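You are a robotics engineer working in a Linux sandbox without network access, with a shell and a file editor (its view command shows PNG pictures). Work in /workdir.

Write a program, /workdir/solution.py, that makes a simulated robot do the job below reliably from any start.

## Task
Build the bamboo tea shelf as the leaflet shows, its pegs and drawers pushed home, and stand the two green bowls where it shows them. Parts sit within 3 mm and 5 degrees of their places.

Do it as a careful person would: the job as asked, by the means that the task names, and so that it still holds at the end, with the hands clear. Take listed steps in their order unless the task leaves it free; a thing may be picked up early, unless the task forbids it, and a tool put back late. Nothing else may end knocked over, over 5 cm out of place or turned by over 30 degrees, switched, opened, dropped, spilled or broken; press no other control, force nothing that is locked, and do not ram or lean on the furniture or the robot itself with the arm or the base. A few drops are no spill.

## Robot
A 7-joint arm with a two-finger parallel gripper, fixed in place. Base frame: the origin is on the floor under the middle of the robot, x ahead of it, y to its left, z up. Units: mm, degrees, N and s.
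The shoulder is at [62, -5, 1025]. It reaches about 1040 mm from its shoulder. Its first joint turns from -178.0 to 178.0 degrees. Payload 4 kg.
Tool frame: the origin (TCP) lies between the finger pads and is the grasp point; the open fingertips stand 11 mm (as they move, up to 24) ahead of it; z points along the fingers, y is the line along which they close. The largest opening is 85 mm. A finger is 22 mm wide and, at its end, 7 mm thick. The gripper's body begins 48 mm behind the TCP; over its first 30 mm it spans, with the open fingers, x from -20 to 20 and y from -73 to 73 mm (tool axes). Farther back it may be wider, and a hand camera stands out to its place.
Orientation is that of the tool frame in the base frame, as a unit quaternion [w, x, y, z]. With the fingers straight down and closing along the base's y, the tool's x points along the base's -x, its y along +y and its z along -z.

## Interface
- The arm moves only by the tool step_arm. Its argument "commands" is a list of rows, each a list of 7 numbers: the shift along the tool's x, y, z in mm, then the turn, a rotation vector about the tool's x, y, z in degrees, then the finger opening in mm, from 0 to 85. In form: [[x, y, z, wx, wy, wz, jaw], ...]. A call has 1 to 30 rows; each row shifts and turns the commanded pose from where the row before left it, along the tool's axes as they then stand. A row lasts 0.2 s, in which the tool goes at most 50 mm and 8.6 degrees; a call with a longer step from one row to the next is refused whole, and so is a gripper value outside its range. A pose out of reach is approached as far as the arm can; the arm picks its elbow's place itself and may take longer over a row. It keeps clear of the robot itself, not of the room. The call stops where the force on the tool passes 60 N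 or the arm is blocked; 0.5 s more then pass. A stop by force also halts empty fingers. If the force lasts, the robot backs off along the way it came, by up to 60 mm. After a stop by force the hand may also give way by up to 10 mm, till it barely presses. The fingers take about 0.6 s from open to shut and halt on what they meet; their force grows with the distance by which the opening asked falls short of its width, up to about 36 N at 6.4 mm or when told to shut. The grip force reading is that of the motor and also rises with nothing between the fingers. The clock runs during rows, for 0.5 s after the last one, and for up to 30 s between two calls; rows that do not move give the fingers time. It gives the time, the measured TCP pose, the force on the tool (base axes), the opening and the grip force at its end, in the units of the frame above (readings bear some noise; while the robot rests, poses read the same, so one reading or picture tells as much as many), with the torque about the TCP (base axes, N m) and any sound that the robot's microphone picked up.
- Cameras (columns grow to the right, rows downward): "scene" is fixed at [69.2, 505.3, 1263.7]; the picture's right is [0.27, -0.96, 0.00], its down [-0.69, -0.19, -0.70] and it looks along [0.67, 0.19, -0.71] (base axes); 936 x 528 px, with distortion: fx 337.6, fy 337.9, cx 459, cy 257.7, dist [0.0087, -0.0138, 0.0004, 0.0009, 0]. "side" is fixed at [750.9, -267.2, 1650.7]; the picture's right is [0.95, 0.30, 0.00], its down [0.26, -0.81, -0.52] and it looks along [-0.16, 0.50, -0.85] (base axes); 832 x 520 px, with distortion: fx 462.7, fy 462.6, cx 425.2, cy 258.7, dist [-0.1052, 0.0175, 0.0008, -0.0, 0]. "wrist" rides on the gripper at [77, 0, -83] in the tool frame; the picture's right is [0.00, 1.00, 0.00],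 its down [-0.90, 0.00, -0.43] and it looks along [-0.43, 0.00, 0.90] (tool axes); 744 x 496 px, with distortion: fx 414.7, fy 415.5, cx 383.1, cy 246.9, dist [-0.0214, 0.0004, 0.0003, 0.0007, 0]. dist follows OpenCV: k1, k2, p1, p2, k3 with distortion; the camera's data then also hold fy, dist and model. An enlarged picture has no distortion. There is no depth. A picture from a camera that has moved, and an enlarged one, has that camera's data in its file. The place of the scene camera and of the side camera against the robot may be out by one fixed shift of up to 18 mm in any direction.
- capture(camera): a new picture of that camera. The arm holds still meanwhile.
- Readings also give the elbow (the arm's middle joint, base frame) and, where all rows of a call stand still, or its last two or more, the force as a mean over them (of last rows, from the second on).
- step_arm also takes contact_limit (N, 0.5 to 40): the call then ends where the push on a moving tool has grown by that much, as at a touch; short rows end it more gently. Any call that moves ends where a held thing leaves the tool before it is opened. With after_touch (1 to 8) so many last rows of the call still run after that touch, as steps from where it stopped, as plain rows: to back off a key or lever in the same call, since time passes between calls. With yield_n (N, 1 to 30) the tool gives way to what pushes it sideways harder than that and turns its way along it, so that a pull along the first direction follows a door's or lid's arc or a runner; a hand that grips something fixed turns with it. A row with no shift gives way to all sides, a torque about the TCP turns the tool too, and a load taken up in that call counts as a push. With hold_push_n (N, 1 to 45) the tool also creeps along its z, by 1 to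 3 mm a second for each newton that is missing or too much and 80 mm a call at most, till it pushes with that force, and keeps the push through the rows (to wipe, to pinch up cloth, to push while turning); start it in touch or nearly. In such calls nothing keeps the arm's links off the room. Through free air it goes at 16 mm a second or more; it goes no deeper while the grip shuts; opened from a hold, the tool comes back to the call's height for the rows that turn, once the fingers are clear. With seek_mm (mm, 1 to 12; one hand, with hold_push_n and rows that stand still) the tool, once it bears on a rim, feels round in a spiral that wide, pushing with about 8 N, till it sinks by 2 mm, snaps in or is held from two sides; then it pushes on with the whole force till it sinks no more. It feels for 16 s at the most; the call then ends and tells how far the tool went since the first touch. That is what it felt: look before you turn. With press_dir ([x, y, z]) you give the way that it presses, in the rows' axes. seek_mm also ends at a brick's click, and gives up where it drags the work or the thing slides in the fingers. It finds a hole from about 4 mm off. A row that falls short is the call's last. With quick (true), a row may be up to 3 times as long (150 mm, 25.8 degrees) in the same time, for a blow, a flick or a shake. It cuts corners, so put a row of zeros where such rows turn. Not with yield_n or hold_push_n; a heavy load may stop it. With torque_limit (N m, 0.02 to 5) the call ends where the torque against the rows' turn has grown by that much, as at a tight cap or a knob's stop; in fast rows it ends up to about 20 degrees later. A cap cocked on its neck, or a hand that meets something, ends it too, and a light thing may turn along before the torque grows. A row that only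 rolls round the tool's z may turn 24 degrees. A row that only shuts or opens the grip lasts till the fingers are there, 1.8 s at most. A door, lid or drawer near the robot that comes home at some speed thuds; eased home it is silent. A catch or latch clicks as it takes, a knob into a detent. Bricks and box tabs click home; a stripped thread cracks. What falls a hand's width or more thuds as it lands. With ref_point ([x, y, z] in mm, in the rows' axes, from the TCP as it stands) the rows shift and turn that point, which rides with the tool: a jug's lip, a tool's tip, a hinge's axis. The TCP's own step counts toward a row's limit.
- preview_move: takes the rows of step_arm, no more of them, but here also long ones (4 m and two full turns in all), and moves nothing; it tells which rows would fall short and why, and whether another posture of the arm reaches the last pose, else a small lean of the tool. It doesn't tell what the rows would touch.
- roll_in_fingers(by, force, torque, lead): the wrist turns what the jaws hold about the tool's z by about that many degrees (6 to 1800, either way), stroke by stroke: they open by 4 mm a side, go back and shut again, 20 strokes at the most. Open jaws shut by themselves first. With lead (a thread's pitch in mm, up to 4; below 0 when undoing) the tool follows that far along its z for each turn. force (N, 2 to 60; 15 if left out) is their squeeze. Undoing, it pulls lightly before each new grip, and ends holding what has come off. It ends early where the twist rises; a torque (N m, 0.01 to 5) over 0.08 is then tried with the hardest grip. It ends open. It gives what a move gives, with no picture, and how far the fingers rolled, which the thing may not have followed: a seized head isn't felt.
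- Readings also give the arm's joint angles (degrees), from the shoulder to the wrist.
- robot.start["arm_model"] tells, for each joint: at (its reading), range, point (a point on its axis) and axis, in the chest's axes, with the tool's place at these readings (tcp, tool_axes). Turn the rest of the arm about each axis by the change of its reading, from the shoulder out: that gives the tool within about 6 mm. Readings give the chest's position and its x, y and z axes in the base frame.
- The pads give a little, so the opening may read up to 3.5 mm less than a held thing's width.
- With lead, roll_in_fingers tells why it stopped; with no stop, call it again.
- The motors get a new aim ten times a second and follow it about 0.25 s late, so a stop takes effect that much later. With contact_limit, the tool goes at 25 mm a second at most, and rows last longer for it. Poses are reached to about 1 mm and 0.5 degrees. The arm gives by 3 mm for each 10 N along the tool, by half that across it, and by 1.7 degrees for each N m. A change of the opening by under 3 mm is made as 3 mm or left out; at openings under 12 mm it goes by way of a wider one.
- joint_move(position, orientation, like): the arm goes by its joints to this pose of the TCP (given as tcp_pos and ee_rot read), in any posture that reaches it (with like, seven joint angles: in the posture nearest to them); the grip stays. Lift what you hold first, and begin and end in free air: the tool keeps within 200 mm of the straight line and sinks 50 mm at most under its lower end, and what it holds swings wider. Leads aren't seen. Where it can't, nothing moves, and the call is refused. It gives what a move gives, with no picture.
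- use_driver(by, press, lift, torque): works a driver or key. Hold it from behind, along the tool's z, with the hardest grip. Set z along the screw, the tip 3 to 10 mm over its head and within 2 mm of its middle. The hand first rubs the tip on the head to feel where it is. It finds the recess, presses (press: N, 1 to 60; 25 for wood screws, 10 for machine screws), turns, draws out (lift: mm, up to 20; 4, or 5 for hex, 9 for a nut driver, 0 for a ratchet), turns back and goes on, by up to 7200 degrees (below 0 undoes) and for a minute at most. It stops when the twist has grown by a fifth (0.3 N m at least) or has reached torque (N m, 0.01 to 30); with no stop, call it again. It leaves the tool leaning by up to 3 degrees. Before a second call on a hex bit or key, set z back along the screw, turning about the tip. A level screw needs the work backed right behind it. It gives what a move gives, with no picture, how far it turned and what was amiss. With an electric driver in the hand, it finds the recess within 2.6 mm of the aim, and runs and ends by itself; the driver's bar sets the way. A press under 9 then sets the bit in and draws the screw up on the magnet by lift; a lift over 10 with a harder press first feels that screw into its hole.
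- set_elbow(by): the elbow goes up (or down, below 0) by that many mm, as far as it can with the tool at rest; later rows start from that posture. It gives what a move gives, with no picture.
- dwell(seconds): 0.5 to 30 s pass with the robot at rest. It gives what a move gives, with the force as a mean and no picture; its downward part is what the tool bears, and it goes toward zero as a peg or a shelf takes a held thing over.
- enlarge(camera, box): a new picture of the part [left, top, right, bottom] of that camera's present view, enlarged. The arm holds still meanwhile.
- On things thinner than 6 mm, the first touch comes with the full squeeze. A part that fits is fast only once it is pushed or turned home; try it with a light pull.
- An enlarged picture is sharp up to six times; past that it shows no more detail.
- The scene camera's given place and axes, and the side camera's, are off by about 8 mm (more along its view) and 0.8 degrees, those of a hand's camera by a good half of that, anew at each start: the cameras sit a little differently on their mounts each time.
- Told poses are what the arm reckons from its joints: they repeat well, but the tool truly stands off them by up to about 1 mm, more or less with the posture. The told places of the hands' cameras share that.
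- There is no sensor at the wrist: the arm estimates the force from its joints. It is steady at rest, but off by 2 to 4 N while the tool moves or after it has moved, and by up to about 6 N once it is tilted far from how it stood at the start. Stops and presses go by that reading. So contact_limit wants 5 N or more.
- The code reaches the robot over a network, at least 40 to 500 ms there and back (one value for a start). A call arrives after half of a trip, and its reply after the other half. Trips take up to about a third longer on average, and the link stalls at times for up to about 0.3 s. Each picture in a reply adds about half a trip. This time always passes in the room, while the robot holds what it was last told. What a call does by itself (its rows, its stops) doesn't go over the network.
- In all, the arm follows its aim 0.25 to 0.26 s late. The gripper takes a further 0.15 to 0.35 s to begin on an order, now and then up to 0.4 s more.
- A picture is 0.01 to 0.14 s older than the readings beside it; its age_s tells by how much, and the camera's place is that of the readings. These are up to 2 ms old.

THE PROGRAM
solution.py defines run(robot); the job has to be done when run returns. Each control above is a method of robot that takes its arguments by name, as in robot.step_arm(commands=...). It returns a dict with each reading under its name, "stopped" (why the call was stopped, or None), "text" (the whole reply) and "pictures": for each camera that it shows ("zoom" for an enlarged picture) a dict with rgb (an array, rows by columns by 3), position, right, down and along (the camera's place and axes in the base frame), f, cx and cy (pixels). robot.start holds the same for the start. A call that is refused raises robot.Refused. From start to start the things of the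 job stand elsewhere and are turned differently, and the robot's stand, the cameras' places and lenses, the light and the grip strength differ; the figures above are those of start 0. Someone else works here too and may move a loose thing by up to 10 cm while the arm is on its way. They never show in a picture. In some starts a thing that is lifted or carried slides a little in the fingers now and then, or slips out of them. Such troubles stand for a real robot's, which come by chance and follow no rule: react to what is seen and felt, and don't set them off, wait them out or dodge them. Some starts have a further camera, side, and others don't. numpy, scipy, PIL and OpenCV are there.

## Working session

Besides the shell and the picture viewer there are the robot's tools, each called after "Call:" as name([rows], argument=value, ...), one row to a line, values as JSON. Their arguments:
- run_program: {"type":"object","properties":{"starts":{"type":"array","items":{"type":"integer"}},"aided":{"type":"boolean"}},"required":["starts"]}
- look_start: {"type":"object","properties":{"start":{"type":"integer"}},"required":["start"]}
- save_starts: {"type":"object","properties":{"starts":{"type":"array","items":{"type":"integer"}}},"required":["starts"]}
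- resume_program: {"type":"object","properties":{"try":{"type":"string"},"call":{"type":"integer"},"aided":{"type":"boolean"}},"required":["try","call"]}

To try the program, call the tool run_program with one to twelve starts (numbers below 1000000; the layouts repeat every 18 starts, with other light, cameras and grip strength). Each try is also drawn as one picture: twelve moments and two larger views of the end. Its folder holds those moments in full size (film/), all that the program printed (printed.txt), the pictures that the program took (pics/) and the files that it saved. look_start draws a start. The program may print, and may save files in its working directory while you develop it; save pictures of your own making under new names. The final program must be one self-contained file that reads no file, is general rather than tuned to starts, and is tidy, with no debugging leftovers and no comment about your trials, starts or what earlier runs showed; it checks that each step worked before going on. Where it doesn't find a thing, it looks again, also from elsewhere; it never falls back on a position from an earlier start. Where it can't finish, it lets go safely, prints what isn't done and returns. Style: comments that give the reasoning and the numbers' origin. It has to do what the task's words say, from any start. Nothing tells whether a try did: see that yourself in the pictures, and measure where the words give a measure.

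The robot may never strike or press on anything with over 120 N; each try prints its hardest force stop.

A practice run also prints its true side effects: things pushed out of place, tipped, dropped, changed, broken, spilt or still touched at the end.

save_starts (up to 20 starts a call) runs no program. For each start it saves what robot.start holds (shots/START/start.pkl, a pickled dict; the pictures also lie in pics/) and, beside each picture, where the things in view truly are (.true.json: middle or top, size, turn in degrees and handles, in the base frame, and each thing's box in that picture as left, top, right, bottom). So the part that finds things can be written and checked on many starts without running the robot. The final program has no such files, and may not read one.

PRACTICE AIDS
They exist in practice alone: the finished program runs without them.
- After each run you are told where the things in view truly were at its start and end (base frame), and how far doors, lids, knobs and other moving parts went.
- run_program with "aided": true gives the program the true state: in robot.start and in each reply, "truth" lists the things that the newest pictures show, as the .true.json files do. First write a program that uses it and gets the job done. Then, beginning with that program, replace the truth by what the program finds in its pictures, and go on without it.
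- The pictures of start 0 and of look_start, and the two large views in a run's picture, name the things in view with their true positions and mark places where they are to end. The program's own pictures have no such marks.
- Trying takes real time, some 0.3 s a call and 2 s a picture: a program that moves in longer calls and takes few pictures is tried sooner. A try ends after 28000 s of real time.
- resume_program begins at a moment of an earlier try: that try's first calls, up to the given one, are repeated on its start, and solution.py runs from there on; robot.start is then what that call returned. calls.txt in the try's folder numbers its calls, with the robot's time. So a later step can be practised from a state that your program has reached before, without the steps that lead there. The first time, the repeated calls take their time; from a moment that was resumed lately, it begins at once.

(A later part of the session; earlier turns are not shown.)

```bash
cd /workdir && cat src/70_survey.py src/90_main.py
```

```text
# ------------------------------------------------------------------ finding the things

# A part shows 0.7 to 0.95 of its edges. A wrong way up, or a shadow, can show up to 0.6; so can a half-hidden part.
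SURE, POSSIBLE = 0.68, 0.5


def from_above(x, y, z, outward=0):
    """The tool's pose with the camera at a point, looking down or some degrees outward, the fingers on the robot's side."""
    facing = turn(EZ, heading((x, y)) - 90) @ turn(EX, 180 + outward)
    return shift(x, y, z) @ facing @ inv(CAMERA_IN_TOOL)


def overview(azimuth, radius, outward=0):
    """From this height a picture takes in 800 mm of the table, and the hand passes over the leaflet."""
    return from_above(*apply(turn(EZ, azimuth), (radius, 0, 1190)), outward)


def aimed(frame, point, yaw, tilt, way):
    """The tool turned and tilted against a frame, with a point `way` ahead of the fingers and in clear view."""
    return shift(*apply(frame, point)) @ turn(EZ, heading(frame[:3, 1]) + yaw) @ turn(EY, tilt) @ DOWN @ shift(44, 0, -way)


class Scout(Bench):
    """Finds the things and keeps track of them."""

    def __init__(self, robot):
        super().__init__(robot)
        self.plinth = None
        self.sway = 0          # how far the upper frame leans along the shelf

    def survey(self):
        lens = self.arm.lens
        first = self._find_plinth()
        swept = self.sweep()
        views = first + swept
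        lens.balance(views)
        self._fit_plinth(best_views(views, self.plinth.middle, 6), 15)
        self.table = self.plinth.pose[2, 3]
        self._find_leaflet(views)
        # Close pictures of the plinth with the hand turned several ways tell where the camera sits on the hand,
        # and the far ones how it is turned. The hand is kept 45 mm higher, since the parts are not known yet.
        self.table += 45
        close = self.looks([aimed(self.plinth.pose, (0, 0, 20), yaw, tilt, 155) for yaw, tilt in (
            (90, 0), (180, 25), (270, 0), (180, -5), (90, 30), (270, 25), (135, 10), (225, 10))], 5)
        if self._fit_plinth(views + close, 10) < 0.6:
            raise Trouble("the plinth is not where it seemed to be")
        self.table = self.plinth.pose[2, 3]
        for leaflet in self.things[1:]:
            near = best_views(views, leaflet.pose[:3, 3], 4)
            leaflet.pose = fit(SHAPES["drawing"], leaflet.pose, near, [5, 5, 5, 1, 1, 2], self.others(leaflet))[0]
        shares = {}
        for kind, count in LOOSE.items():
            for _ in range(count):
                T, share = find(kind, [SAME], first[:4] + swept, self.others(), *self._whole_table())
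                thing = Thing(kind, self.plinth.pose if T is None else T)
                thing.lost, shares[thing] = share < POSSIBLE, share
                self.things.append(thing)
        for thing, share in shares.items():
            thing.lost = share < SURE
        self.search()
        self._find_mats(views)
        corners = np.vstack([apply(t.pose, t.shape.corners) for t in self.things if not t.lost])
        self.outline = ConvexHull(corners[:, :2]).equations

    def sweep(self, fan=1.0):
        """Pictures of the table from 250 to 950 mm out, and to 70 degrees on both sides of the plinth. The wrist
        can come neither much nearer nor much further than these rings, so the rest is seen at a slant."""
        rings = ((470, -15, (48, 16, -16, -48)), (590, 0, (-52, -26, 0, 26, 52)), (710, 8, (39, 13, -13, -39)))
        tools = [overview(heading(self.plinth.middle) + fan * azimuth, radius, outward)
                 for radius, outward, azimuths in rings for azimuth in azimuths]
        return self.looks(tools, len(tools))

    def _whole_table(self):
        middle = self.plinth.middle[:2]
        return np.r_[np.maximum(middle - 620, (-150, -1000)), self.table], np.r_[np.minimum(middle + 620, 1050), self.table + 18]

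    def _fit_plinth(self, views, reach):
        self.plinth.pose, share, _ = fit(self.plinth.shape, self.plinth.pose, views, [10, 10, 10, 0.1, 0.1, 3],
                                         self.others(self.plinth), reach, self.arm.lens)
        return share

    def _find_plinth(self):
        """Look further and further to the sides until the plinth shows; neither the table's height nor the
        camera's mounting is known yet, so both are fitted along with each guess."""
        lens, shape, views = self.arm.lens, SHAPES["plinth"], []
        for azimuths in ((-40, -15, 15, 40), (65, 28, 0, -28, -65), (-90, -115, 90, 115)):
            views += self.looks([overview(azimuth, 540) for azimuth in azimuths], 5)
            lens.balance(views)
            fits = []
            for T in guesses("plinth", [SAME], views, [], (-300, -850, 600), (950, 850, 900), 12)[:6]:
                for turned in (T, T @ turn(EZ, 180)):
                    near = best_views(views, T[:3, 3], 4)
                    found, share, count = fit(shape, turned, near, [20, 20, 20, 0.1, 0.1, 5], [], 25, lens)
                    fits.append((share * count / (count + 40), found, lens.fix))
                    lens.fix = SAME
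            score, T, fix = max(fits, key=lambda f: f[0], default=(0, None, None))
            if score > 0.5:
                self.plinth, lens.fix = Thing("plinth", T), fix
                self.plinth.place = SAME
                self.things = [self.plinth]
                return views
        raise Trouble("the plinth was not found")

    def _find_leaflet(self, views):
        lo, hi = self._whole_table()
        T, share = find("drawing", [SAME], views, self.others(), lo + (0, 0, 10), hi + (0, 0, 5), 5.0)
        if share > 0.45:
            self.things.append(Thing("leaflet", T))

    def _find_mats(self, views):
        """The grey boards have no colour to find them by, but each is square with the parts packed on it."""
        for kind, part, places in (("rack", "tall upright", [shift(x, 10) for x in (-92, -46)]),
                                   ("mat", "long board", [shift(-92, 0) @ turn(EZ, 90)])):
            fits = []
            for thing, place, yaw in itertools.product(self.things, places, (0, 180)):
                if thing.kind == part and not thing.lost:
                    T = shift(*thing.middle[:2], self.table) @ turn(EZ, heading(thing.pose[:3, 0]) + yaw) @ inv(place)
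                    fits.append(fit(SHAPES[kind], T, best_views(views, T[:3, 3], 4), [8, 8, 0.1, 0.1, 0.1, 3], self.others(), 8))
            T, share, _ = max(fits, key=lambda f: f[1], default=(None, 0, 0))
            if share > 0.45:
                self.things.append(Thing(kind, T))

    def around(self, point):
        """Four pictures from above, round a point; a very near or far one is seen at a slant."""
        radius = np.linalg.norm(point[:2])
        beyond = radius - np.clip(radius, 430, 720)
        x, y = point[:2] * (1 - beyond / radius)
        spots = [apply(turn(EZ, heading(point) + a), (75, 0, 0)) + (x, y, 0) for a in (45, 135, 225, 315, 0, 90, 180, 270)]
        self.arm.jaw = 85.0
        return self.looks([from_above(a, b, self.table + height, heading((height, beyond)))
                           for height in (340, 440) for a, b, _ in spots], 4)

    def search_round(self, point, leads):
        """Find lost parts near a point: a moved thing goes 100 mm at most, a dropped one rolls about as far.
        The best fit of each, if it is not sure, is kept in `leads`."""
        views = self.around(point)
        self.check_loose(views, point, 250)
        lo, hi = np.r_[point[:2] - 190, self.table], np.r_[point[:2] + 190, self.table]
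        for thing in self.things:
            if not thing.lost:
                continue
            best = leads.get(thing, (None, POSSIBLE))
            # It lies on the table or a grey board, or else on the shelf.
            for tilt, (low, high) in itertools.product([SAME] + TILTS, ((0, 25), (25, 165))):
                rests = [tilt @ rest for rest in RESTS.get(thing.kind, [SAME])]
                if best[1] < SURE + 0.04:
                    best = max(best, find(thing.kind, rests, views, self.others(), lo + low * EZ, hi + high * EZ), key=lambda f: f[1])
            leads[thing] = best
            if best[1] >= SURE:
                thing.pose, thing.lost = best[0], False

    def search(self):
        """Look for the lost parts round where they were; then over the whole table, and closely at what may be them."""
        leads = {}
        for thing in self.things:
            if thing.lost:
                self.search_round(thing.middle, leads)
        for fan in (1.0, 1.5):
            views = self.sweep(fan) if any(t.lost for t in self.things) else []
            self.check_loose(views, self.plinth.middle, 2000)
            for thing in self.things:
                if thing.lost:
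                    T, _ = find(thing.kind, RESTS.get(thing.kind, [SAME]), views, self.others(), *self._whole_table())
                    if T is not None:
                        self.search_round(apply(T, thing.shape.middle), leads)
        for thing, (T, _) in leads.items():
            if thing.lost and T is not None:
                thing.pose, thing.lost = T, False

    def refit(self, thing, views, reach=6.0):
        """Fit a loose part anew. False if the pictures should show it there and do not."""
        def fitted(height):
            return fit(thing.shape, raised(thing.pose, height), views, spread, self.others(thing), reach)

        spread = [5, 5, 3] + [200 / thing.shape.radius] * 3
        T, share, count = fitted(0)
        if share < 0.7 and count >= 20:
            # From above, a wrong height still fits half the edges.
            T, share, count = max([(T, share, count)] + [f for f in map(fitted, (-16, -8, 8, 16)) if f[1] > share + 0.15],
                                  key=lambda f: f[1])
        if POSSIBLE <= share < 0.8 and count >= 20 and reach > 2:
            T, share, count = right_way_round(thing.kind, (T, share, count), [T, SAME], views, self.others(thing))
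        if share >= POSSIBLE and count >= 20:
            thing.pose = T
        return share >= POSSIBLE or count < 20

    def check_loose(self, views, point, radius):
        """Fit the loose parts round a point anew. False if one of them is gone."""
        near = [t for t in self.things if t.kind in LOOSE and t.place is None and not t.lost and t is not self.held
                and np.linalg.norm((t.middle - point)[:2]) < radius]
        for thing in near if views else ():
            thing.lost = not self.refit(thing, best_views(views, thing.middle, 4))
        return not any(t.lost for t in near)

    def built(self):
        return [t for t in self.things if t.place is not None]

    def site(self, step):
        """Where a step's part belongs, as the shelf stands now."""
        return self.plinth.pose @ leaning(step.kind, step.place, self.sway)

    def fit_built(self, parts, views, spread, reach, sway):
        """Fit built parts as one body; gives the shelf's pose as they have it, and the share of edges seen."""
        others = self.others(*parts)
        if self.held:
            others += [(self.held.shape, view.tool @ self.in_hand, 1.0) for view in views]
        shape = Shape.union([(t.shape, leaning(t.kind, t.place, sway)) for t in parts])
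        T, share, count = fit(shape, self.plinth.pose, views, spread, others, reach)
        return (T, share) if count >= 20 else (self.plinth.pose, 1.0)

    def move_shelf(self, T, sway):
        """The shelf can only slide and turn on the table, and sway."""
        back, now = np.linalg.inv(self.plinth.pose), shift(*T[:2, 3], self.table) @ turn(EZ, heading(T[:3, 0]))
        for t in self.built():
            t.pose = now @ leaning(t.kind, t.place, sway) @ inv(leaning(t.kind, t.place, self.sway)) @ back @ t.pose
        self.sway = sway

    def _fit_frame(self, views, reach):
        """The shelf's pose, the share of its edges that was seen, and its sway."""
        frame = [t for t in self.built() if t.kind in FRAME]

        def fitted(sway, way=0.7):
            return *self.fit_built(frame, views, [way, way, 0.5, 0.05, 0.05, way / 3], max(way, 2), sway), sway

        # A few edges fit in many ways, so the shelf counts as swayed or moved only if that fits clearly better.
        best = first = fitted(self.sway)
        if any(t.kind == "short board" for t in frame) and (first[1] < 0.7 or self.sway):
            best = max(map(fitted, range(-10, 11, 2)), key=lambda f: f[1] + 0.05 * (f[2] == 0) + 0.03 * (f[2] == self.sway))
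        if best[1] < 0.8 and reach > 2:
            moved = max((fitted(sway, reach) for sway in {0, best[2]}), key=lambda f: f[1])
            if moved[1] > max(first[1] + 0.12, best[1] + 0.03):
                return moved
        return best

    def fit_shelf(self, views, reach):
        T, share, sway = self._fit_frame(views, reach)
        if share < 0.45:
            raise Trouble("the shelf does not show where it stood")
        self.move_shelf(T, sway)

    def register(self, views, reach):
        """Fit the shelf to pictures from unlike postures. In each the arm is up to 1 mm off in its own way,
        so the shelf is put at the mean and each picture's camera is shifted to agree with that."""
        fits = [(view, *self._fit_frame([view], reach)) for view in views]
        fits = [f for f in fits if f[2] >= 0.5]
        if not fits:
            raise Trouble("the shelf does not show where it stood")
        mean = np.mean([difference(self.plinth.pose, T) for _, T, _, _ in fits], 0)
        self.move_shelf(self.plinth.pose @ small_pose(mean), max(fits, key=lambda f: f[2])[3])
        for view, T, _, _ in fits:
            view.told, view.tool = (self.plinth.pose @ inv(T) @ P for P in (view.told, view.tool))
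        return [f[0] for f in fits]

    def find_shelf(self):
        """Look at the shelf from the front and from above, and search for it if it is not where it stood."""
        self.arm.jaw = 85.0
        top = max(apply(t.place, t.shape.corners)[:, 2].max() for t in self.built())
        views = self.looks([aimed(self.plinth.pose, (x, y, top / 2), yaw, tilt, way) for way in (210, 260) for x, y, yaw, tilt in (
            (-50, -50, 90, 0), (0, 0, 180, 25), (50, -50, 270, 0), (0, -30, 135, 15), (0, -30, 225, 15))], 3)
        for reach in (5, 14):
            with contextlib.suppress(Trouble):
                return self.register(views, reach)
        more = views + self.around(self.plinth.middle)
        here = np.r_[self.plinth.middle[:2], self.table]
        loose = [(t.shape, t.pose) for t in self.things if t.kind in FIXTURES]
        best = self.plinth.pose, 0.5, 0
        for T in guesses("plinth", [SAME], more, loose, here - (130, 130, 0), here + (130, 130, 4), 8)[:6]:
            for turned in (T, T @ turn(EZ, 180)):
                self.move_shelf(turned, 0)
                best = max(best, self._fit_frame(more, 14), key=lambda f: f[1])
        self.move_shelf(best[0], best[2])
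        return self.register(views, 5)


# ------------------------------------------------------------------ the whole job

class Job(Builder):
    """Goes through the leaflet's steps; after any trouble it gets clear, looks again and goes on from there."""

    def __init__(self, robot):
        super().__init__(robot)
        self.done = []
        self.bound_for = None  # the step that the held part was taken for

    def part_at(self, step):
        return next((t for t in self.things if t.place is step.place), None)

    def do(self, step):
        if self.part_at(step) is None:
            fresh = self.held is None
            if fresh:
                self.bound_for = None
                self.fetch(step)
            # After a trouble there is one more try with the same grip.
            self.bound_for = step if fresh else None
            self.place(step)
        self.settle(self.part_at(step), step)
        self.done.append(step)
        self.working = None

    def put_away(self):
        """Set the held part down where the present grip allows: back where it came from, or on a free spot."""
        planner = Planner(self, self.held)
        goals = [self.source] + [T for rest in RESTS.get(self.held.kind, [SAME]) for T in planner.stages(rest)]
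        tools = np.array([self.carrying(T) for T in goals])
        costs = self.awkward(tools)
        costs[0] += 3 if self.at_shelf(self.source[:3, 3]) else -1
        for i in np.argsort(costs)[:40]:
            stations = [(backed(tools[i], way), self.grip.opening) for way in (0, 40)]
            if np.isfinite(costs[i]) and np.isfinite(self.tight(tools[i], stations)):
                with contextlib.suppress(OutOfReach):
                    return self.set_down(goals[i])
        # With no such spot, it is lowered as it hangs, over where it came from, till it touches.
        hanging = self.arm.aim @ self.in_hand
        goal = shift(*(apply(self.source, self.held.shape.middle) - apply(hanging, self.held.shape.middle))) @ hanging
        lowest = min(apply(goal, self.held.shape.corners)[:, 2].min(), apply(self.carrying(goal), hand_points(85))[:, 2].min())
        self.set_down(raised(goal, self.table + 4 - lowest))

    def still_held(self):
        """Whether the part is still in the fingers; if it has swung round there, its pose is found anew."""
        if self.arm.gap < 1.5 or self.arm.jaw > 0:
            return False
        share, self.in_hand = self.follow_held(self.arm.look())
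        if share < 0.5:
            self.bound_for = None
        return True

    def get_clear(self, trouble):
        """Take the hand out of where it was working, and see whether it still holds its part."""
        print(f"Trouble: {trouble}.")
        arm, thing = self.arm, self.held
        if self.working is not None:
            self.failed.append(self.working)
        if thing:
            thing.pose = arm.tool @ self.in_hand
        elif arm.jaw == 0 and arm.gap > 3:
            arm.fingers(arm.gap + 12)
        # The part may leave the fingers on the way; the hand goes on all the same.
        with contextlib.suppress(Trouble):
            if self.way_out is not None:
                arm.move(shift(*self.way_out) @ arm.aim, step=4, rest=1)
        with contextlib.suppress(Trouble):
            arm.move(*arm.kinematics.rise(arm.aim, arm.aim[2, 3] + 30), step=6, rest=3)
        self.working = self.way_out = None
        if thing and not self.still_held():
            print(f"The {thing.kind} has slipped out of the fingers.")
            thing.lost, self.held = True, None

    def inspect(self):
        """Look the shelf over: which steps want a closer look, where lost parts are, and whether a loose
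        part sits at a place that is still free."""
        views = self.find_shelf()
        for step in list(self.done):
            # A part that others are built on is held by them.
            if not any(step.kind in s.base and self.part_at(s) for s in STEPS):
                left = self.way_left(self.part_at(step), step, views)
                if left is None or not -2.3 < left < 1.6:
                    self.done.remove(step)
        self.check_loose(views, self.plinth.middle, 200)
        self.adopt(views)
        self.search()
        self.adopt(views)

    def adopt(self, views):
        """A part that slipped just over its place may have dropped in."""
        for step, thing in itertools.product(STEPS, self.things):
            if thing.kind == step.kind and thing.place is None and self.part_at(step) is None:
                away = thing.middle - apply(self.plinth.pose @ step.place, thing.shape.middle)
                if np.linalg.norm(away) < (60 if thing.lost else 5 + step.level * step.engage):
                    if self.way_left(thing, step, views) is not None:
                        thing.place, thing.lost = step.place, False

    def work(self):
        """Build till every step is done and a last look has found all at their places, or a step keeps failing."""
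        setbacks, checked = collections.Counter(), True
        while max(setbacks.values(), default=0) < 10:
            step = next((s for s in STEPS if s not in self.done), None)
            try:
                if self.held and self.bound_for is not step:
                    self.put_away()
                elif not self.held and not checked:
                    before = set(self.done)
                    self.inspect()
                    setbacks.update(before - set(self.done))
                    checked = True
                elif step is None:
                    return
                else:
                    self.do(step)
                    checked = len(self.done) < len(STEPS)
            except Trouble as trouble:
                self.get_clear(trouble)
                setbacks[step] += trouble.weight
                checked = False

    def finish(self):
        """Let go of anything held, and take the hand up and away from the shelf."""
        for _ in range(3):
            try:
                if self.held:
                    self.put_away()
                self.arm.jaw = 85.0
                self.arm.move(*self.arm.kinematics.rise(self.arm.aim, self.arm.aim[2, 3] + 60), rest=1)
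                return
            except Trouble as trouble:
                self.get_clear(trouble)


def run(robot):
    job = Job(robot)
    for _ in range(3):
        try:
            job.survey()
        except Trouble as trouble:
            job.get_clear(trouble)
        else:
            job.work()
            break
    job.finish()
    missing = [step.kind for step in STEPS if step not in job.done]
    print("Not done: " + ", ".join(missing) + "." if missing else "The tea shelf is built and the bowls stand on it.")
```

```bash
cd /workdir && cat src/80_build.py
```

```text
# ------------------------------------------------------------------ building

# The slots leave 0.5 mm a side, and the arm scatters by as much, so a tenon may need a few tries. These are
# the shifts across its thickness and along its width, where chamfers help.
PECKS = [(0, 0), (0.6, 0), (-0.6, 0), (0, 0), (1.1, 0), (-1.1, 0), (0.3, 1), (-0.3, -1), (1.7, 0), (-1.7, 0),
         (0.8, -1.5), (-0.8, 1.5)]
# Likewise up and sideways for a drawer.
PROBES = [(0, 0), (-1, 0), (1, 0), (-2, 0), (-0.5, 1.5), (-0.5, -1.5), (2, 0)]


class Builder(Scout):
    """Takes the parts and builds them in, checking each by the hand's camera."""

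    def __init__(self, robot):
        super().__init__(robot)
        self.working = None    # the tool's pose that the present try is about
        self.way_out = None    # the shift that gets the hand out of where it is working
        self.source = None     # where the held part was taken from

    # -------------------------------------------------------------- taking and letting go

    def pick(self, thing, plan):
        """Look at a part from two sides, then take it. False if it lies too differently for the plan."""
        arm, grip = self.arm, plan.grip
        twin = inv(thing.pose) @ plan.start
        tool = self.working = plan.start @ grip.tool
        arm.jaw = 85.0
        views = self.looks([backed(tool, 110) @ shift(*side) for side in ((0, 100), (0, -100), (-70, 0), (70, 0))], 1)
        close = [arm.close_up(view, thing.shape, thing.pose) for view in views]
        self.travel(backed(tool, 80), [tool])
        views.append(arm.look())
        if not self.check_loose(views, thing.middle, 140):
            self.working = None
            raise Trouble(f"the {thing.kind}, or something next to it, is not where it was")
        self.refit(thing, close + [arm.close_up(views[-1], thing.shape, thing.pose)], 1.5)
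        if thing.kind == "bowl":
            # Nothing shows how a bowl is turned about its own axis, so that stays as planned.
            thing.pose = thing.pose @ turn(EZ, difference(thing.pose @ twin, plan.start)[5])
        self.source = thing.pose @ twin
        tool = self.source @ grip.tool
        off, askew = distance(tool, self.working)
        if off > 25 or askew > 20 or min(self.room(tool, gap, thing) for gap in (grip.opening, grip.width)) < 0.3:
            return False
        arm.jaw = grip.opening
        arm.glide(backed(tool, 60), backed(tool, 40), rest=1)
        self.way_out = -50 * tool[:3, 2]
        if not arm.move(tool, step=5, contact_limit=8):
            if distance(arm.tool, tool)[0] > 3:
                raise Trouble(f"the fingers met something on the way to the {thing.kind}")
            arm.move(backed(arm.aim, 1))
        arm.fingers(0)
        if not grip.feels_right(arm.gap):
            arm.fingers(grip.opening)
            thing.lost = True
            raise Trouble(f"the fingers did not close on the {thing.kind}")
        # Closing, the pads centre the part and turn it square with them; it still lies as it did.
        off = difference(arm.tool, tool) * (1, 0, 1, 0, 1, 0)
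        self.held, self.grip, self.in_hand = thing, grip, small_pose(off) @ inv(grip.tool)
        self.way_out = 40 * EZ
        # One picture tells little about depth. Now the part's height and tilt are known and the picture
        # tells the rest; later it can only have slid down and tilted.
        self.in_hand = self.fit_held(self.picture_of_held()[1], 1.5, 0.05, 0.1)[1]
        arm.glide(raised(arm.aim, 15), step=4)
        self.carry_inward()
        self.way_out = None
        return True

    def carry_inward(self):
        """Lift the held part clear. One that lay near the table's edge is brought in over the table as it rises,
        as far as there is room."""
        arm, load = self.arm, self.load()
        middle = apply(arm.aim @ self.in_hand, self.held.shape.middle)
        ways = [np.zeros(3)] + [apply(turn(EZ, a), (r, 0, 0)) for a in range(0, 360, 30) for r in (50, 100, 150)]
        for way in sorted(ways, key=lambda w: self.edge_risk(middle + w) + np.linalg.norm(w) / 400):
            path = [raised(arm.aim, 10), shift(*way[:2], 35) @ arm.aim]
            if not way.any() or (all(self.clearance(apply(T, load)) > 10 for T in blend(path, 15))
                                 and arm.kinematics.follow(arm.joints, path[-1])[1][0] < 4 and arm.reaches(*path)):
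                return arm.glide(*path, step=25)

    def picture_of_held(self):
        view = self.arm.look()
        return view, self.arm.close_up(view, self.held.shape, view.tool @ self.in_hand)

    def fit_held(self, view, across, down, tilt, swing=0):
        """Fit the held part, which between the pads can slide across and down, and tilt about the line along
        which they close; a round one turns other ways too. Gives the share of edges seen and its pose."""
        sinking = -view.tool[2, :3]
        pads = shift(z=tip_reach(self.grip.width) - 8) @ turn(EY, np.degrees(np.arctan2(sinking[0], sinking[2])))
        shape = Shape.union([(self.held.shape, inv(pads) @ self.in_hand)])
        other = min(tilt, 2) if self.grip.round else 0.4
        T, share, count = fit(shape, view.tool @ pads @ turn(EY, swing), [view], [across, 0.5, down, other, tilt, other],
                              self.others(), max(across, down, 2))
        if count < 15:
            # The shelf hides it, so the picture says nothing either way.
            return 0.5, self.in_hand
        return share, inv(view.tool) @ T @ inv(pads) @ self.in_hand if share >= 0.5 else self.in_hand

    def follow_held(self, view):
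        """Fit the held part where it was; if that fits badly, where it may have slid or swung to. The right pose
        shows about 0.9 of the edges, and a wrong one up to 0.75."""
        best = self.fit_held(view, 0.05, 3, 2)
        for reach, swing in [(5, 0), (12, 0)] + [(10, side * a) for a in range(15, 91, 15) for side in (-1, 1)]:
            if best[0] < (0.75 if swing else 0.85):
                moved = self.fit_held(view, reach, reach, 2 * reach, swing)
                if moved[0] > best[0] + (0.2 if swing else 0.1):
                    best = moved
        return best

    def look_holding(self):
        """A picture, from which the part's pose in the fingers is found anew: it may have slid."""
        if not self.grip.feels_right(self.arm.gap):
            raise Trouble(f"the {self.held.kind} is not between the pads as it was")
        view, close = self.picture_of_held()
        share, in_hand = self.follow_held(close)
        if share < 0.5:
            raise Trouble(f"the {self.held.kind} does not show in the fingers as it should")
        # Along the line of sight a peg's fit scatters by more than its hole allows, so only a slide across it counts.
        was, now = (apply(T, self.held.shape.corners) - CAMERA_IN_TOOL[:3, 3] for T in (self.in_hand, in_hand))
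        if self.held.kind != "peg" or np.linalg.norm(np.cross(now, unit(was)), axis=1).max() > 2:
            self.in_hand = in_hand
        return view

    def carrying(self, T):
        """The tool's pose that puts the held part at T."""
        return T @ inv(self.in_hand)

    def let_go(self):
        arm, thing = self.arm, self.held
        thing.pose = arm.tool @ self.in_hand
        arm.fingers(self.grip.opening)
        self.held, self.way_out = None, -50 * arm.aim[:3, 2]
        arm.glide(backed(arm.aim, 25), step=8)
        arm.glide(backed(arm.aim, 55), rest=1)
        self.way_out = None

    def set_down(self, goal):
        """Stand the held part on a free spot."""
        self.working = self.carrying(goal)
        self.travel(raised(self.working, 35), [self.working])
        self.in_hand = self.fit_held(self.arm.look(), 3, 5, 8)[1]
        self.way_out = 40 * EZ
        self.arm.move(raised(self.carrying(goal), 12), raised(self.carrying(goal), -6), step=3, contact_limit=6)
        self.let_go()

    def at_shelf(self, point):
        x, y, _ = apply(inv(self.plinth.pose), point)
        return abs(x) < 160 and abs(y) < 70

    def fetch(self, step):
        """Take a part for a step, with a grip that lets it be built in."""
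        goal = self.plinth.pose @ step.place
        for _ in range(6):
            loose = [t for t in self.things if t.kind == step.kind and t.place is None and not t.lost]
            plans = [(t, *Planner(self, t).plan(goal, step.approach)) for t in loose]
            plans = [p for p in plans if p[1]]
            if not plans:
                # They may lie otherwise than it seemed, so they are to be looked for anew.
                for thing in loose:
                    thing.lost = True
                raise Missing(f"no {step.kind} can be taken")
            # One that lies on or against the shelf would be in the way of the others.
            thing, plan, last = min(plans, key=lambda p: p[1].cost - 5 * self.at_shelf(p[0].middle))
            if self.pick(thing, plan):
                if last:
                    # From here on the part's axes are those that it will have in the shelf.
                    twin = inv(plan.goal) @ goal
                    self.in_hand, self.source = self.in_hand @ twin, self.source @ twin
                    return
                self.set_down(plan.goal)
        raise Trouble(f"no {step.kind} could be taken")

    # -------------------------------------------------------------- putting in

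    def home(self, step, views):
        """Where the part has to go, as the pictures show the parts that take it."""
        base = [t for t in self.built() if t.kind in step.base]
        along = 1.7 if step.kind == "peg" else 0.7
        T, _ = self.fit_built(base, views, [along, 0.7, 0.5, 0.05, 0.05, 0.3], 2.5, self.sway)
        return T @ leaning(step.kind, step.place, self.sway)

    def standing(self, close, base):
        """Find the held part's pose in the fingers while it rests level with a pose, which gives its height and tilt."""
        flat = difference(base, close.tool @ self.in_hand) * (1, 1, 0, 0, 0, 1)
        self.in_hand = inv(close.tool) @ base @ small_pose(flat)
        self.in_hand = self.fit_held(close, 2, 0.05, 0.1)[1]

    def retake_peg(self, step):
        """Pictures tell a peg's height and tilt in the fingers less well than its hole asks. So lay it flat on the
        short board, behind its tenon, and take it anew."""
        arm, tool = self.arm, self.carrying(self.site(step) @ shift(50))
        opening = self.grip.width + 9
        if min(self.room(raised(tool, up), opening) for up in (0, 10, 20)) < 0.3:
            return
        self.travel(raised(tool, 35), [tool])
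        self.way_out = 35 * EZ
        arm.glide(raised(tool, 14), step=8)
        arm.move(tool, step=2, rest=1, contact_limit=6)
        arm.fingers(opening)
        arm.fingers(0)
        if not self.grip.feels_right(arm.gap):
            raise Trouble("the fingers did not close on the peg")
        self.standing(self.picture_of_held()[1], self.site(step))
        arm.glide(raised(arm.aim, 35), step=6)
        self.way_out = None

    def place(self, step):
        arm, thing, home = self.arm, self.held, self.site(step)
        self.working = self.carrying(home @ step.out(step.short))
        # From higher up and to the side, the held part does not hide its place.
        base = np.vstack([apply(t.pose, t.shape.points) for t in self.built() if t.kind in step.base])
        base = base[np.argsort(np.linalg.norm(base - home[:3, 3], axis=1))[:400:2]]
        sides = ((0, -60, 75), (0, 40, 75), (0, 0, 75), (0, 110, 195))
        tools = [shift(*self.plinth.pose[:3, :3] @ side) @ self.carrying(home @ step.hover) for side in sides]
        views = self.looks(sorted(tools, key=lambda T: self.in_sight(T, arm.gap, base) < 0.08), 1, self.look_holding)
        if views:
            self.fit_shelf(views, 6)
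        if step.kind == "peg":
            self.retake_peg(step)
        home = self.site(step)
        self.travel(raised(self.carrying(home @ step.hover), 30), [self.carrying(home @ step.out(step.short))])
        self.look_holding()
        if self.room(self.carrying(home @ step.out(step.short)), self.grip.width) < -2:
            raise Trouble(f"the {thing.kind} has moved in the fingers, so that the hand has no room")
        # What slides in may have got under a board, so it has to come back before it goes up.
        self.way_out = home[:3, :3] @ step.way * -30 + 5 * step.level * EZ
        if not arm.move(raised(self.carrying(home @ step.hover), 2 * step.level), step=5, rest=1, contact_limit=7):
            raise Trouble(f"the {thing.kind} met something on the way to its place")
        self.way_out = home[:3, :3] @ step.way * -(step.engage - step.short + 12)
        if not {"peg": self.slide_peg, "drawer": self.slide_drawer}.get(step.kind, self.lower_in)(step, views):
            raise Trouble(f"the {thing.kind} does not go in")
        if step.kind == "bowl":
            self.centre_bowl(step)
        thing.place = step.place
        self.let_go()

    def against_home(self, step):
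        """The held part's pose in the axes of its home, by a new picture of both."""
        view = self.look_holding()
        self.fit_shelf([view], 5 if step.level else 1.5)
        return inv(self.home(step, [view])) @ view.tool @ self.in_hand

    def lower_in(self, step, views):
        arm, shape = self.arm, self.held.shape
        for count, nudge in enumerate(PECKS):
            if count % 3 == 0:
                arm.glide(raised(arm.aim, 9 * (count > 0)), rest=1)
                seen = views + [self.look_holding()]
                self.fit_shelf(seen, 2.5)
                home = self.home(step, seen)
            aim = home @ shift(*nudge)
            arm.glide(self.carrying(aim @ step.out(step.engage + 4)), step=4)
            arm.move(self.carrying(aim @ step.out(-3)), step=2, contact_limit=6)
            height = difference(home, arm.tool @ self.in_hand)[2]
            if height < 4.5:
                if step.engage:
                    # 3 mm of the arm's give are about 10 N.
                    arm.move(raised(arm.aim, -3), step=1, rest=1)
                    arm.move(raised(arm.aim, 3), step=1.5, rest=1)
                # A board that rests on a tenon with one end sinks at the fingers all the same.
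                if apply(self.against_home(step), shape.corners)[:, 2].max() < shape.hi[2] + 4.5:
                    return True
                height -= 8
            arm.glide(raised(arm.aim, max(3, step.engage + 4 - height)), step=3)
        return False

    def centre_bowl(self, step):
        """Nothing guides a bowl to its place, and it may hang askew. So it is let stand by itself, and shifted
        till a picture shows it there."""
        arm = self.arm
        for _ in range(3):
            arm.fingers(self.grip.opening)
            arm.move(raised(arm.aim, arm.tool[2, 3] - arm.aim[2, 3]), rest=1)
            view = arm.look()
            home = self.home(step, [view])
            stands, share, _ = fit(self.held.shape, home, [view], [3, 3, 0.5, 0.05, 0.05, 0.05], self.others(), 5)
            if share < 0.5:
                return
            self.in_hand = inv(view.tool) @ stands
            # The arm gets to a pose within about this much.
            if np.linalg.norm(difference(home, stands)[:2]) < 0.7:
                return
            arm.fingers(0)
            goal = shift(*(home - stands)[:2, 3]) @ arm.aim
            arm.move(raised(arm.aim, 5), raised(goal, 5), step=1.5, rest=1)
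            arm.move(goal, step=1.5, rest=1, contact_limit=8)

    def slide_drawer(self, step, views):
        """The shelf would move before the arm feels it, so a picture has to show that the drawer has entered."""
        arm = self.arm
        # One corner goes in first, 3 mm clear of its upright, and is then brought up against that, which
        # leaves the other corner all the play.
        skew = shift(51.5, 28) @ turn(EZ, 5) @ shift(-51.5, -28)
        for up, aside in PROBES:
            seen = views + [self.look_holding()]
            self.fit_shelf(seen, 3)
            aim = self.home(step, seen) @ shift(-aside, 0, up)
            before, inside = aim @ step.out(step.engage + 5), aim @ step.out(step.engage - 7)
            path = [inside @ shift(-3) @ skew, inside @ shift(1) @ skew, inside @ shift(1), inside]
            arm.move(self.carrying(before @ shift(-3) @ skew), step=2, rest=1, contact_limit=6)
            arm.move(*map(self.carrying, path), step=1.5, twist=1, rest=1, contact_limit=8)
            if -self.against_home(step)[1, 3] < step.engage - 3.5:
                arm.move(self.carrying(aim @ step.out(step.short)), step=2, rest=1, contact_limit=8)
                if -self.against_home(step)[1, 3] < step.engage - 11:
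                    return True
            depth = difference(aim @ step.hover, arm.aim @ self.in_hand)[1]
            arm.glide(shift(*aim[:3, 1] * -depth) @ arm.aim, step=3)
            arm.glide(raised(arm.aim, 2), rest=1)
            views = []
        return False

    def wiggle(self, step, aim, first, last):
        """Move the held peg's tip from one depth in the hole to another, circling by a little more than its play:
        eight rows and 2.5 mm a round, and one more round at the end."""
        depths = np.r_[np.linspace(first, last, 8 * round(abs(last - first) / 2.5) + 1)[1:], [last] * 8]
        angles = np.pi / 4 * np.arange(len(depths))
        offsets = np.r_[np.c_[0 * angles, 0.7 * np.cos(angles), 1.1 * np.sin(angles)], [(0, 0, 0)]]
        path = [aim @ step.out(step.engage - depth) @ shift(*offset) for depth, offset in zip([*depths, last], offsets)]
        self.arm.move(*map(self.carrying, path), rest=1, contact_limit=14)

    def entered(self, step):
        """How deep the held peg's tip is in its hole, by a new picture; it may have taken the upper frame along."""
        view, base = self.arm.look(), [t for t in self.built() if t.kind in step.base]
        fits = [(*self.fit_built(base, [view], [0.5, 0.7, 0.5, 0.05, 0.05, 0.3], 1.5, sway), sway)
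                for sway in step.place[0, 0] * np.arange(-2, 12)]
        T, _, sway = max(fits, key=lambda f: f[1])
        return step.engage + difference(T @ leaning(step.kind, step.place, sway), view.tool @ self.in_hand)[0]

    def slide_peg(self, step, views):
        """The least drag takes the upper frame along, and a leaning tenon jams the peg. So the peg circles as it
        goes in: each time that it comes free, the frame drops back upright, over the peg."""
        arm, deep = self.arm, step.engage - step.short
        for up in (0, 1.2, -1.2):
            seen = views + [self.look_holding()]
            self.fit_shelf(seen, 3)
            # The height is the one at which the peg was taken anew.
            aim = self.home(step, seen)
            aim[2, 3] = self.site(step)[2, 3] + up
            arm.move(self.carrying(aim @ step.out(step.engage + 3)), step=2, rest=1, contact_limit=7)
            # The frame gives by 10 mm before the whole shelf slides, so a picture is due that often.
            for first, last in ((-2, deep - 10), (deep - 10, deep)):
                self.wiggle(step, aim, first, last)
                depth = self.entered(step)
                if depth < 0.6 * last:
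                    break
            else:
                return True
            arm.move(self.carrying(aim @ step.out(step.engage - depth)), step=2, contact_limit=14)
            self.wiggle(step, aim, depth, -6)
            arm.glide(raised(arm.aim, 2), rest=1)
            views = []
        return False

    # -------------------------------------------------------------- checking and pushing home

    def look_at(self, step):
        """Two pictures of a part's place, from in front of the shelf and from two sides."""
        point = apply(step.place, SHAPES[step.kind].middle)
        front = point + (0, -60 - 30 * (step.kind == "drawer"), 0)
        self.arm.jaw = 85.0
        return self.looks([aimed(self.plinth.pose, at, yaw, tilt, way) for way in (130, 190) for at, yaw, tilt in (
            (front, 90, 0), (front, 270, 0), (point, 180, 30), (front, 120, 20), (front, 240, 20), (point, 0, 0))], 2)

    def way_left(self, thing, step, views):
        """How far a part has yet to be pushed; None if it does not show at its place, nor on its way in."""
        home = self.plinth.pose @ step.place
        ways = range(-10 * (step.kind == "peg"), step.engage - 5, 5) if step.level else [0]
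        starts = [home @ shift(*(-by * step.way)) for by in ways]
        fits = [fit(thing.shape, T, views, [2, 2, 1, 1.5, 1.5, 2], self.others(thing), 3.5) for T in starts]
        T, share, count = max(fits, key=lambda f: f[1] * f[2] / (f[2] + 10))
        off = difference(home, T)
        left = -off[:3] @ step.way if step.level else 0.0
        askew = np.linalg.norm(off[3:5] if thing.kind == "bowl" else off[3:])
        # The task allows 3 mm and 5 degrees. What no joint holds is judged more strictly, and what is only
        # part way in has more play.
        allowed = (2.7 if step.engage else 2.3) + 0.08 * abs(left)
        if share < 0.5 or np.linalg.norm(off[:3] + left * step.way) > allowed or askew > 4.5 + 0.2 * abs(left):
            return None
        thing.pose = T
        return left

    def easiest(self, options, *leave_out):
        """Of some (pose, stations) for the tool, the one that is easiest for the arm."""
        costs = self.awkward(np.array([tool for tool, _ in options]))
        costs = [c + self.tight(*option, *leave_out) if c < 6 else np.inf for c, option in zip(costs, options)]
        if not np.isfinite(min(costs)):
            raise Trouble("the hand finds no room to push")
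        self.working = options[np.argmin(costs)][0]
        return self.working

    def squeeze_peg(self, step, left):
        """Pinch the peg's head and the tenon together over the shaft. The far finger comes to the tenon first and
        stays there, so the frame bears none of the push, and if it leans, it is set upright."""
        arm, home = self.arm, self.plinth.pose @ step.place
        # At home the head's end is at -15 and the tenon's far face at 10. Each pad starts 12 mm clear.
        far = 22 + 1.5 * max(self.sway * step.place[0, 0], 0)
        near = max(-27 - max(left, 0), far - 85)
        middle, opening, options = (near + far) / 2, far - near, []
        for yaw, tilt in itertools.product((90, 270), (0, 10, -10, 20, -20)):
            # The fingertips stay 2.5 mm over the shaft.
            tips = shift(middle, 0, 10.5 + 4 * np.sin(np.radians(abs(tilt)))) @ turn(EZ, yaw) @ turn(EY, tilt) @ DOWN
            tool = home @ backed(tips, tip_reach(opening))
            options.append((tool, [(backed(tool, way), opening) for way in (0, 40)]))
        tool = self.easiest(options, *[t for t in self.built() if t.kind == "peg"])
        arm.jaw = opening
        self.travel(backed(tool, 40), [tool])
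        self.way_out = -40 * tool[:3, 2]
        if not arm.move(tool, step=3, contact_limit=6):
            raise Trouble("the fingers met something on the way to the peg")
        pads = [(near, x) for x in np.linspace(far, 10, 3)[1:]]
        pads += [(x, 10) for x in np.linspace(near, -15, int((-15 - near) / 4) + 1)[1:]]
        for a, b in pads:
            # The fingertips reach further as they close, so the hand backs off by as much.
            arm.jaw = b - a
            arm.move(shift(*home[:3, 0] * ((a + b) / 2 - middle)) @ backed(tool, tip_reach(b - a) - tip_reach(opening)), rest=1)
        arm.fingers(0)
        arm.fingers(max(arm.gap, 25) + 12)
        arm.glide(backed(arm.aim, 45), step=10)
        self.way_out = None

    def push_drawer(self, drawer, step, left, further):
        """Push the knob with the shut fingers, to where it is when the drawer's front is flush."""
        arm, home = self.arm, self.plinth.pose @ step.place
        options = []
        for tilt, roll in itertools.product(range(10, 60, 10), (0, 90, 180, 270)):
            tool = turn(EX, tilt) @ turn(EZ, roll) @ DOWN
            points = apply(tool, hand_points(0))
            lowest = points[:, 2].min()
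            front = points[(np.abs(points[:, 0]) < 7) & (points[:, 2] < lowest + 14)]
            lead = front[front[:, 1].argmax()]
            tool = home @ shift(0, further - 45 - lead[1], 21 - lead[2]) @ tool
            start = shift(*home[:3, 1] * -(left + further + 8)) @ tool
            options.append((tool, [(tool, 0), (start, 0), (raised(start, 50), 0)]))
        tool = self.easiest(options, drawer)
        start = shift(*home[:3, 1] * -(left + further + 8)) @ tool
        arm.jaw = 0.0
        self.travel(raised(start, 50), [start, tool])
        self.way_out = home[:3, :3] @ (0, -25, 25)
        if not arm.move(start, step=5, contact_limit=7):
            raise Trouble("the fingers met something on the way to the drawer")
        arm.move(tool, step=2, rest=1, contact_limit=10)
        arm.glide(shift(*home[:3, 1] * -25) @ arm.aim, step=6)
        arm.glide(raised(arm.aim, 50))
        self.way_out = None

    def settle(self, thing, step):
        """See that a part is at its place, and push a peg or a drawer till it is home."""
        for pushes in range(5):
            left = self.way_left(thing, step, self.register([self.arm.look()], 5)) if step.engage and not step.level else None
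            if left is None:
                left = self.way_left(thing, step, self.register(self.look_at(step), 5))
            if left is None:
                thing.place = None
                raise Trouble(f"the {thing.kind} is not at its place")
            if not step.level or (-1.9 < left < 1.2 and pushes):
                return
            if thing.kind == "peg":
                self.squeeze_peg(step, left)
            else:
                # The plinth's back rail stops a drawer 1 mm past flush.
                self.push_drawer(thing, step, left, 1.0 + 0.7 * pushes)
        raise Trouble(f"the {thing.kind} does not go home")
```

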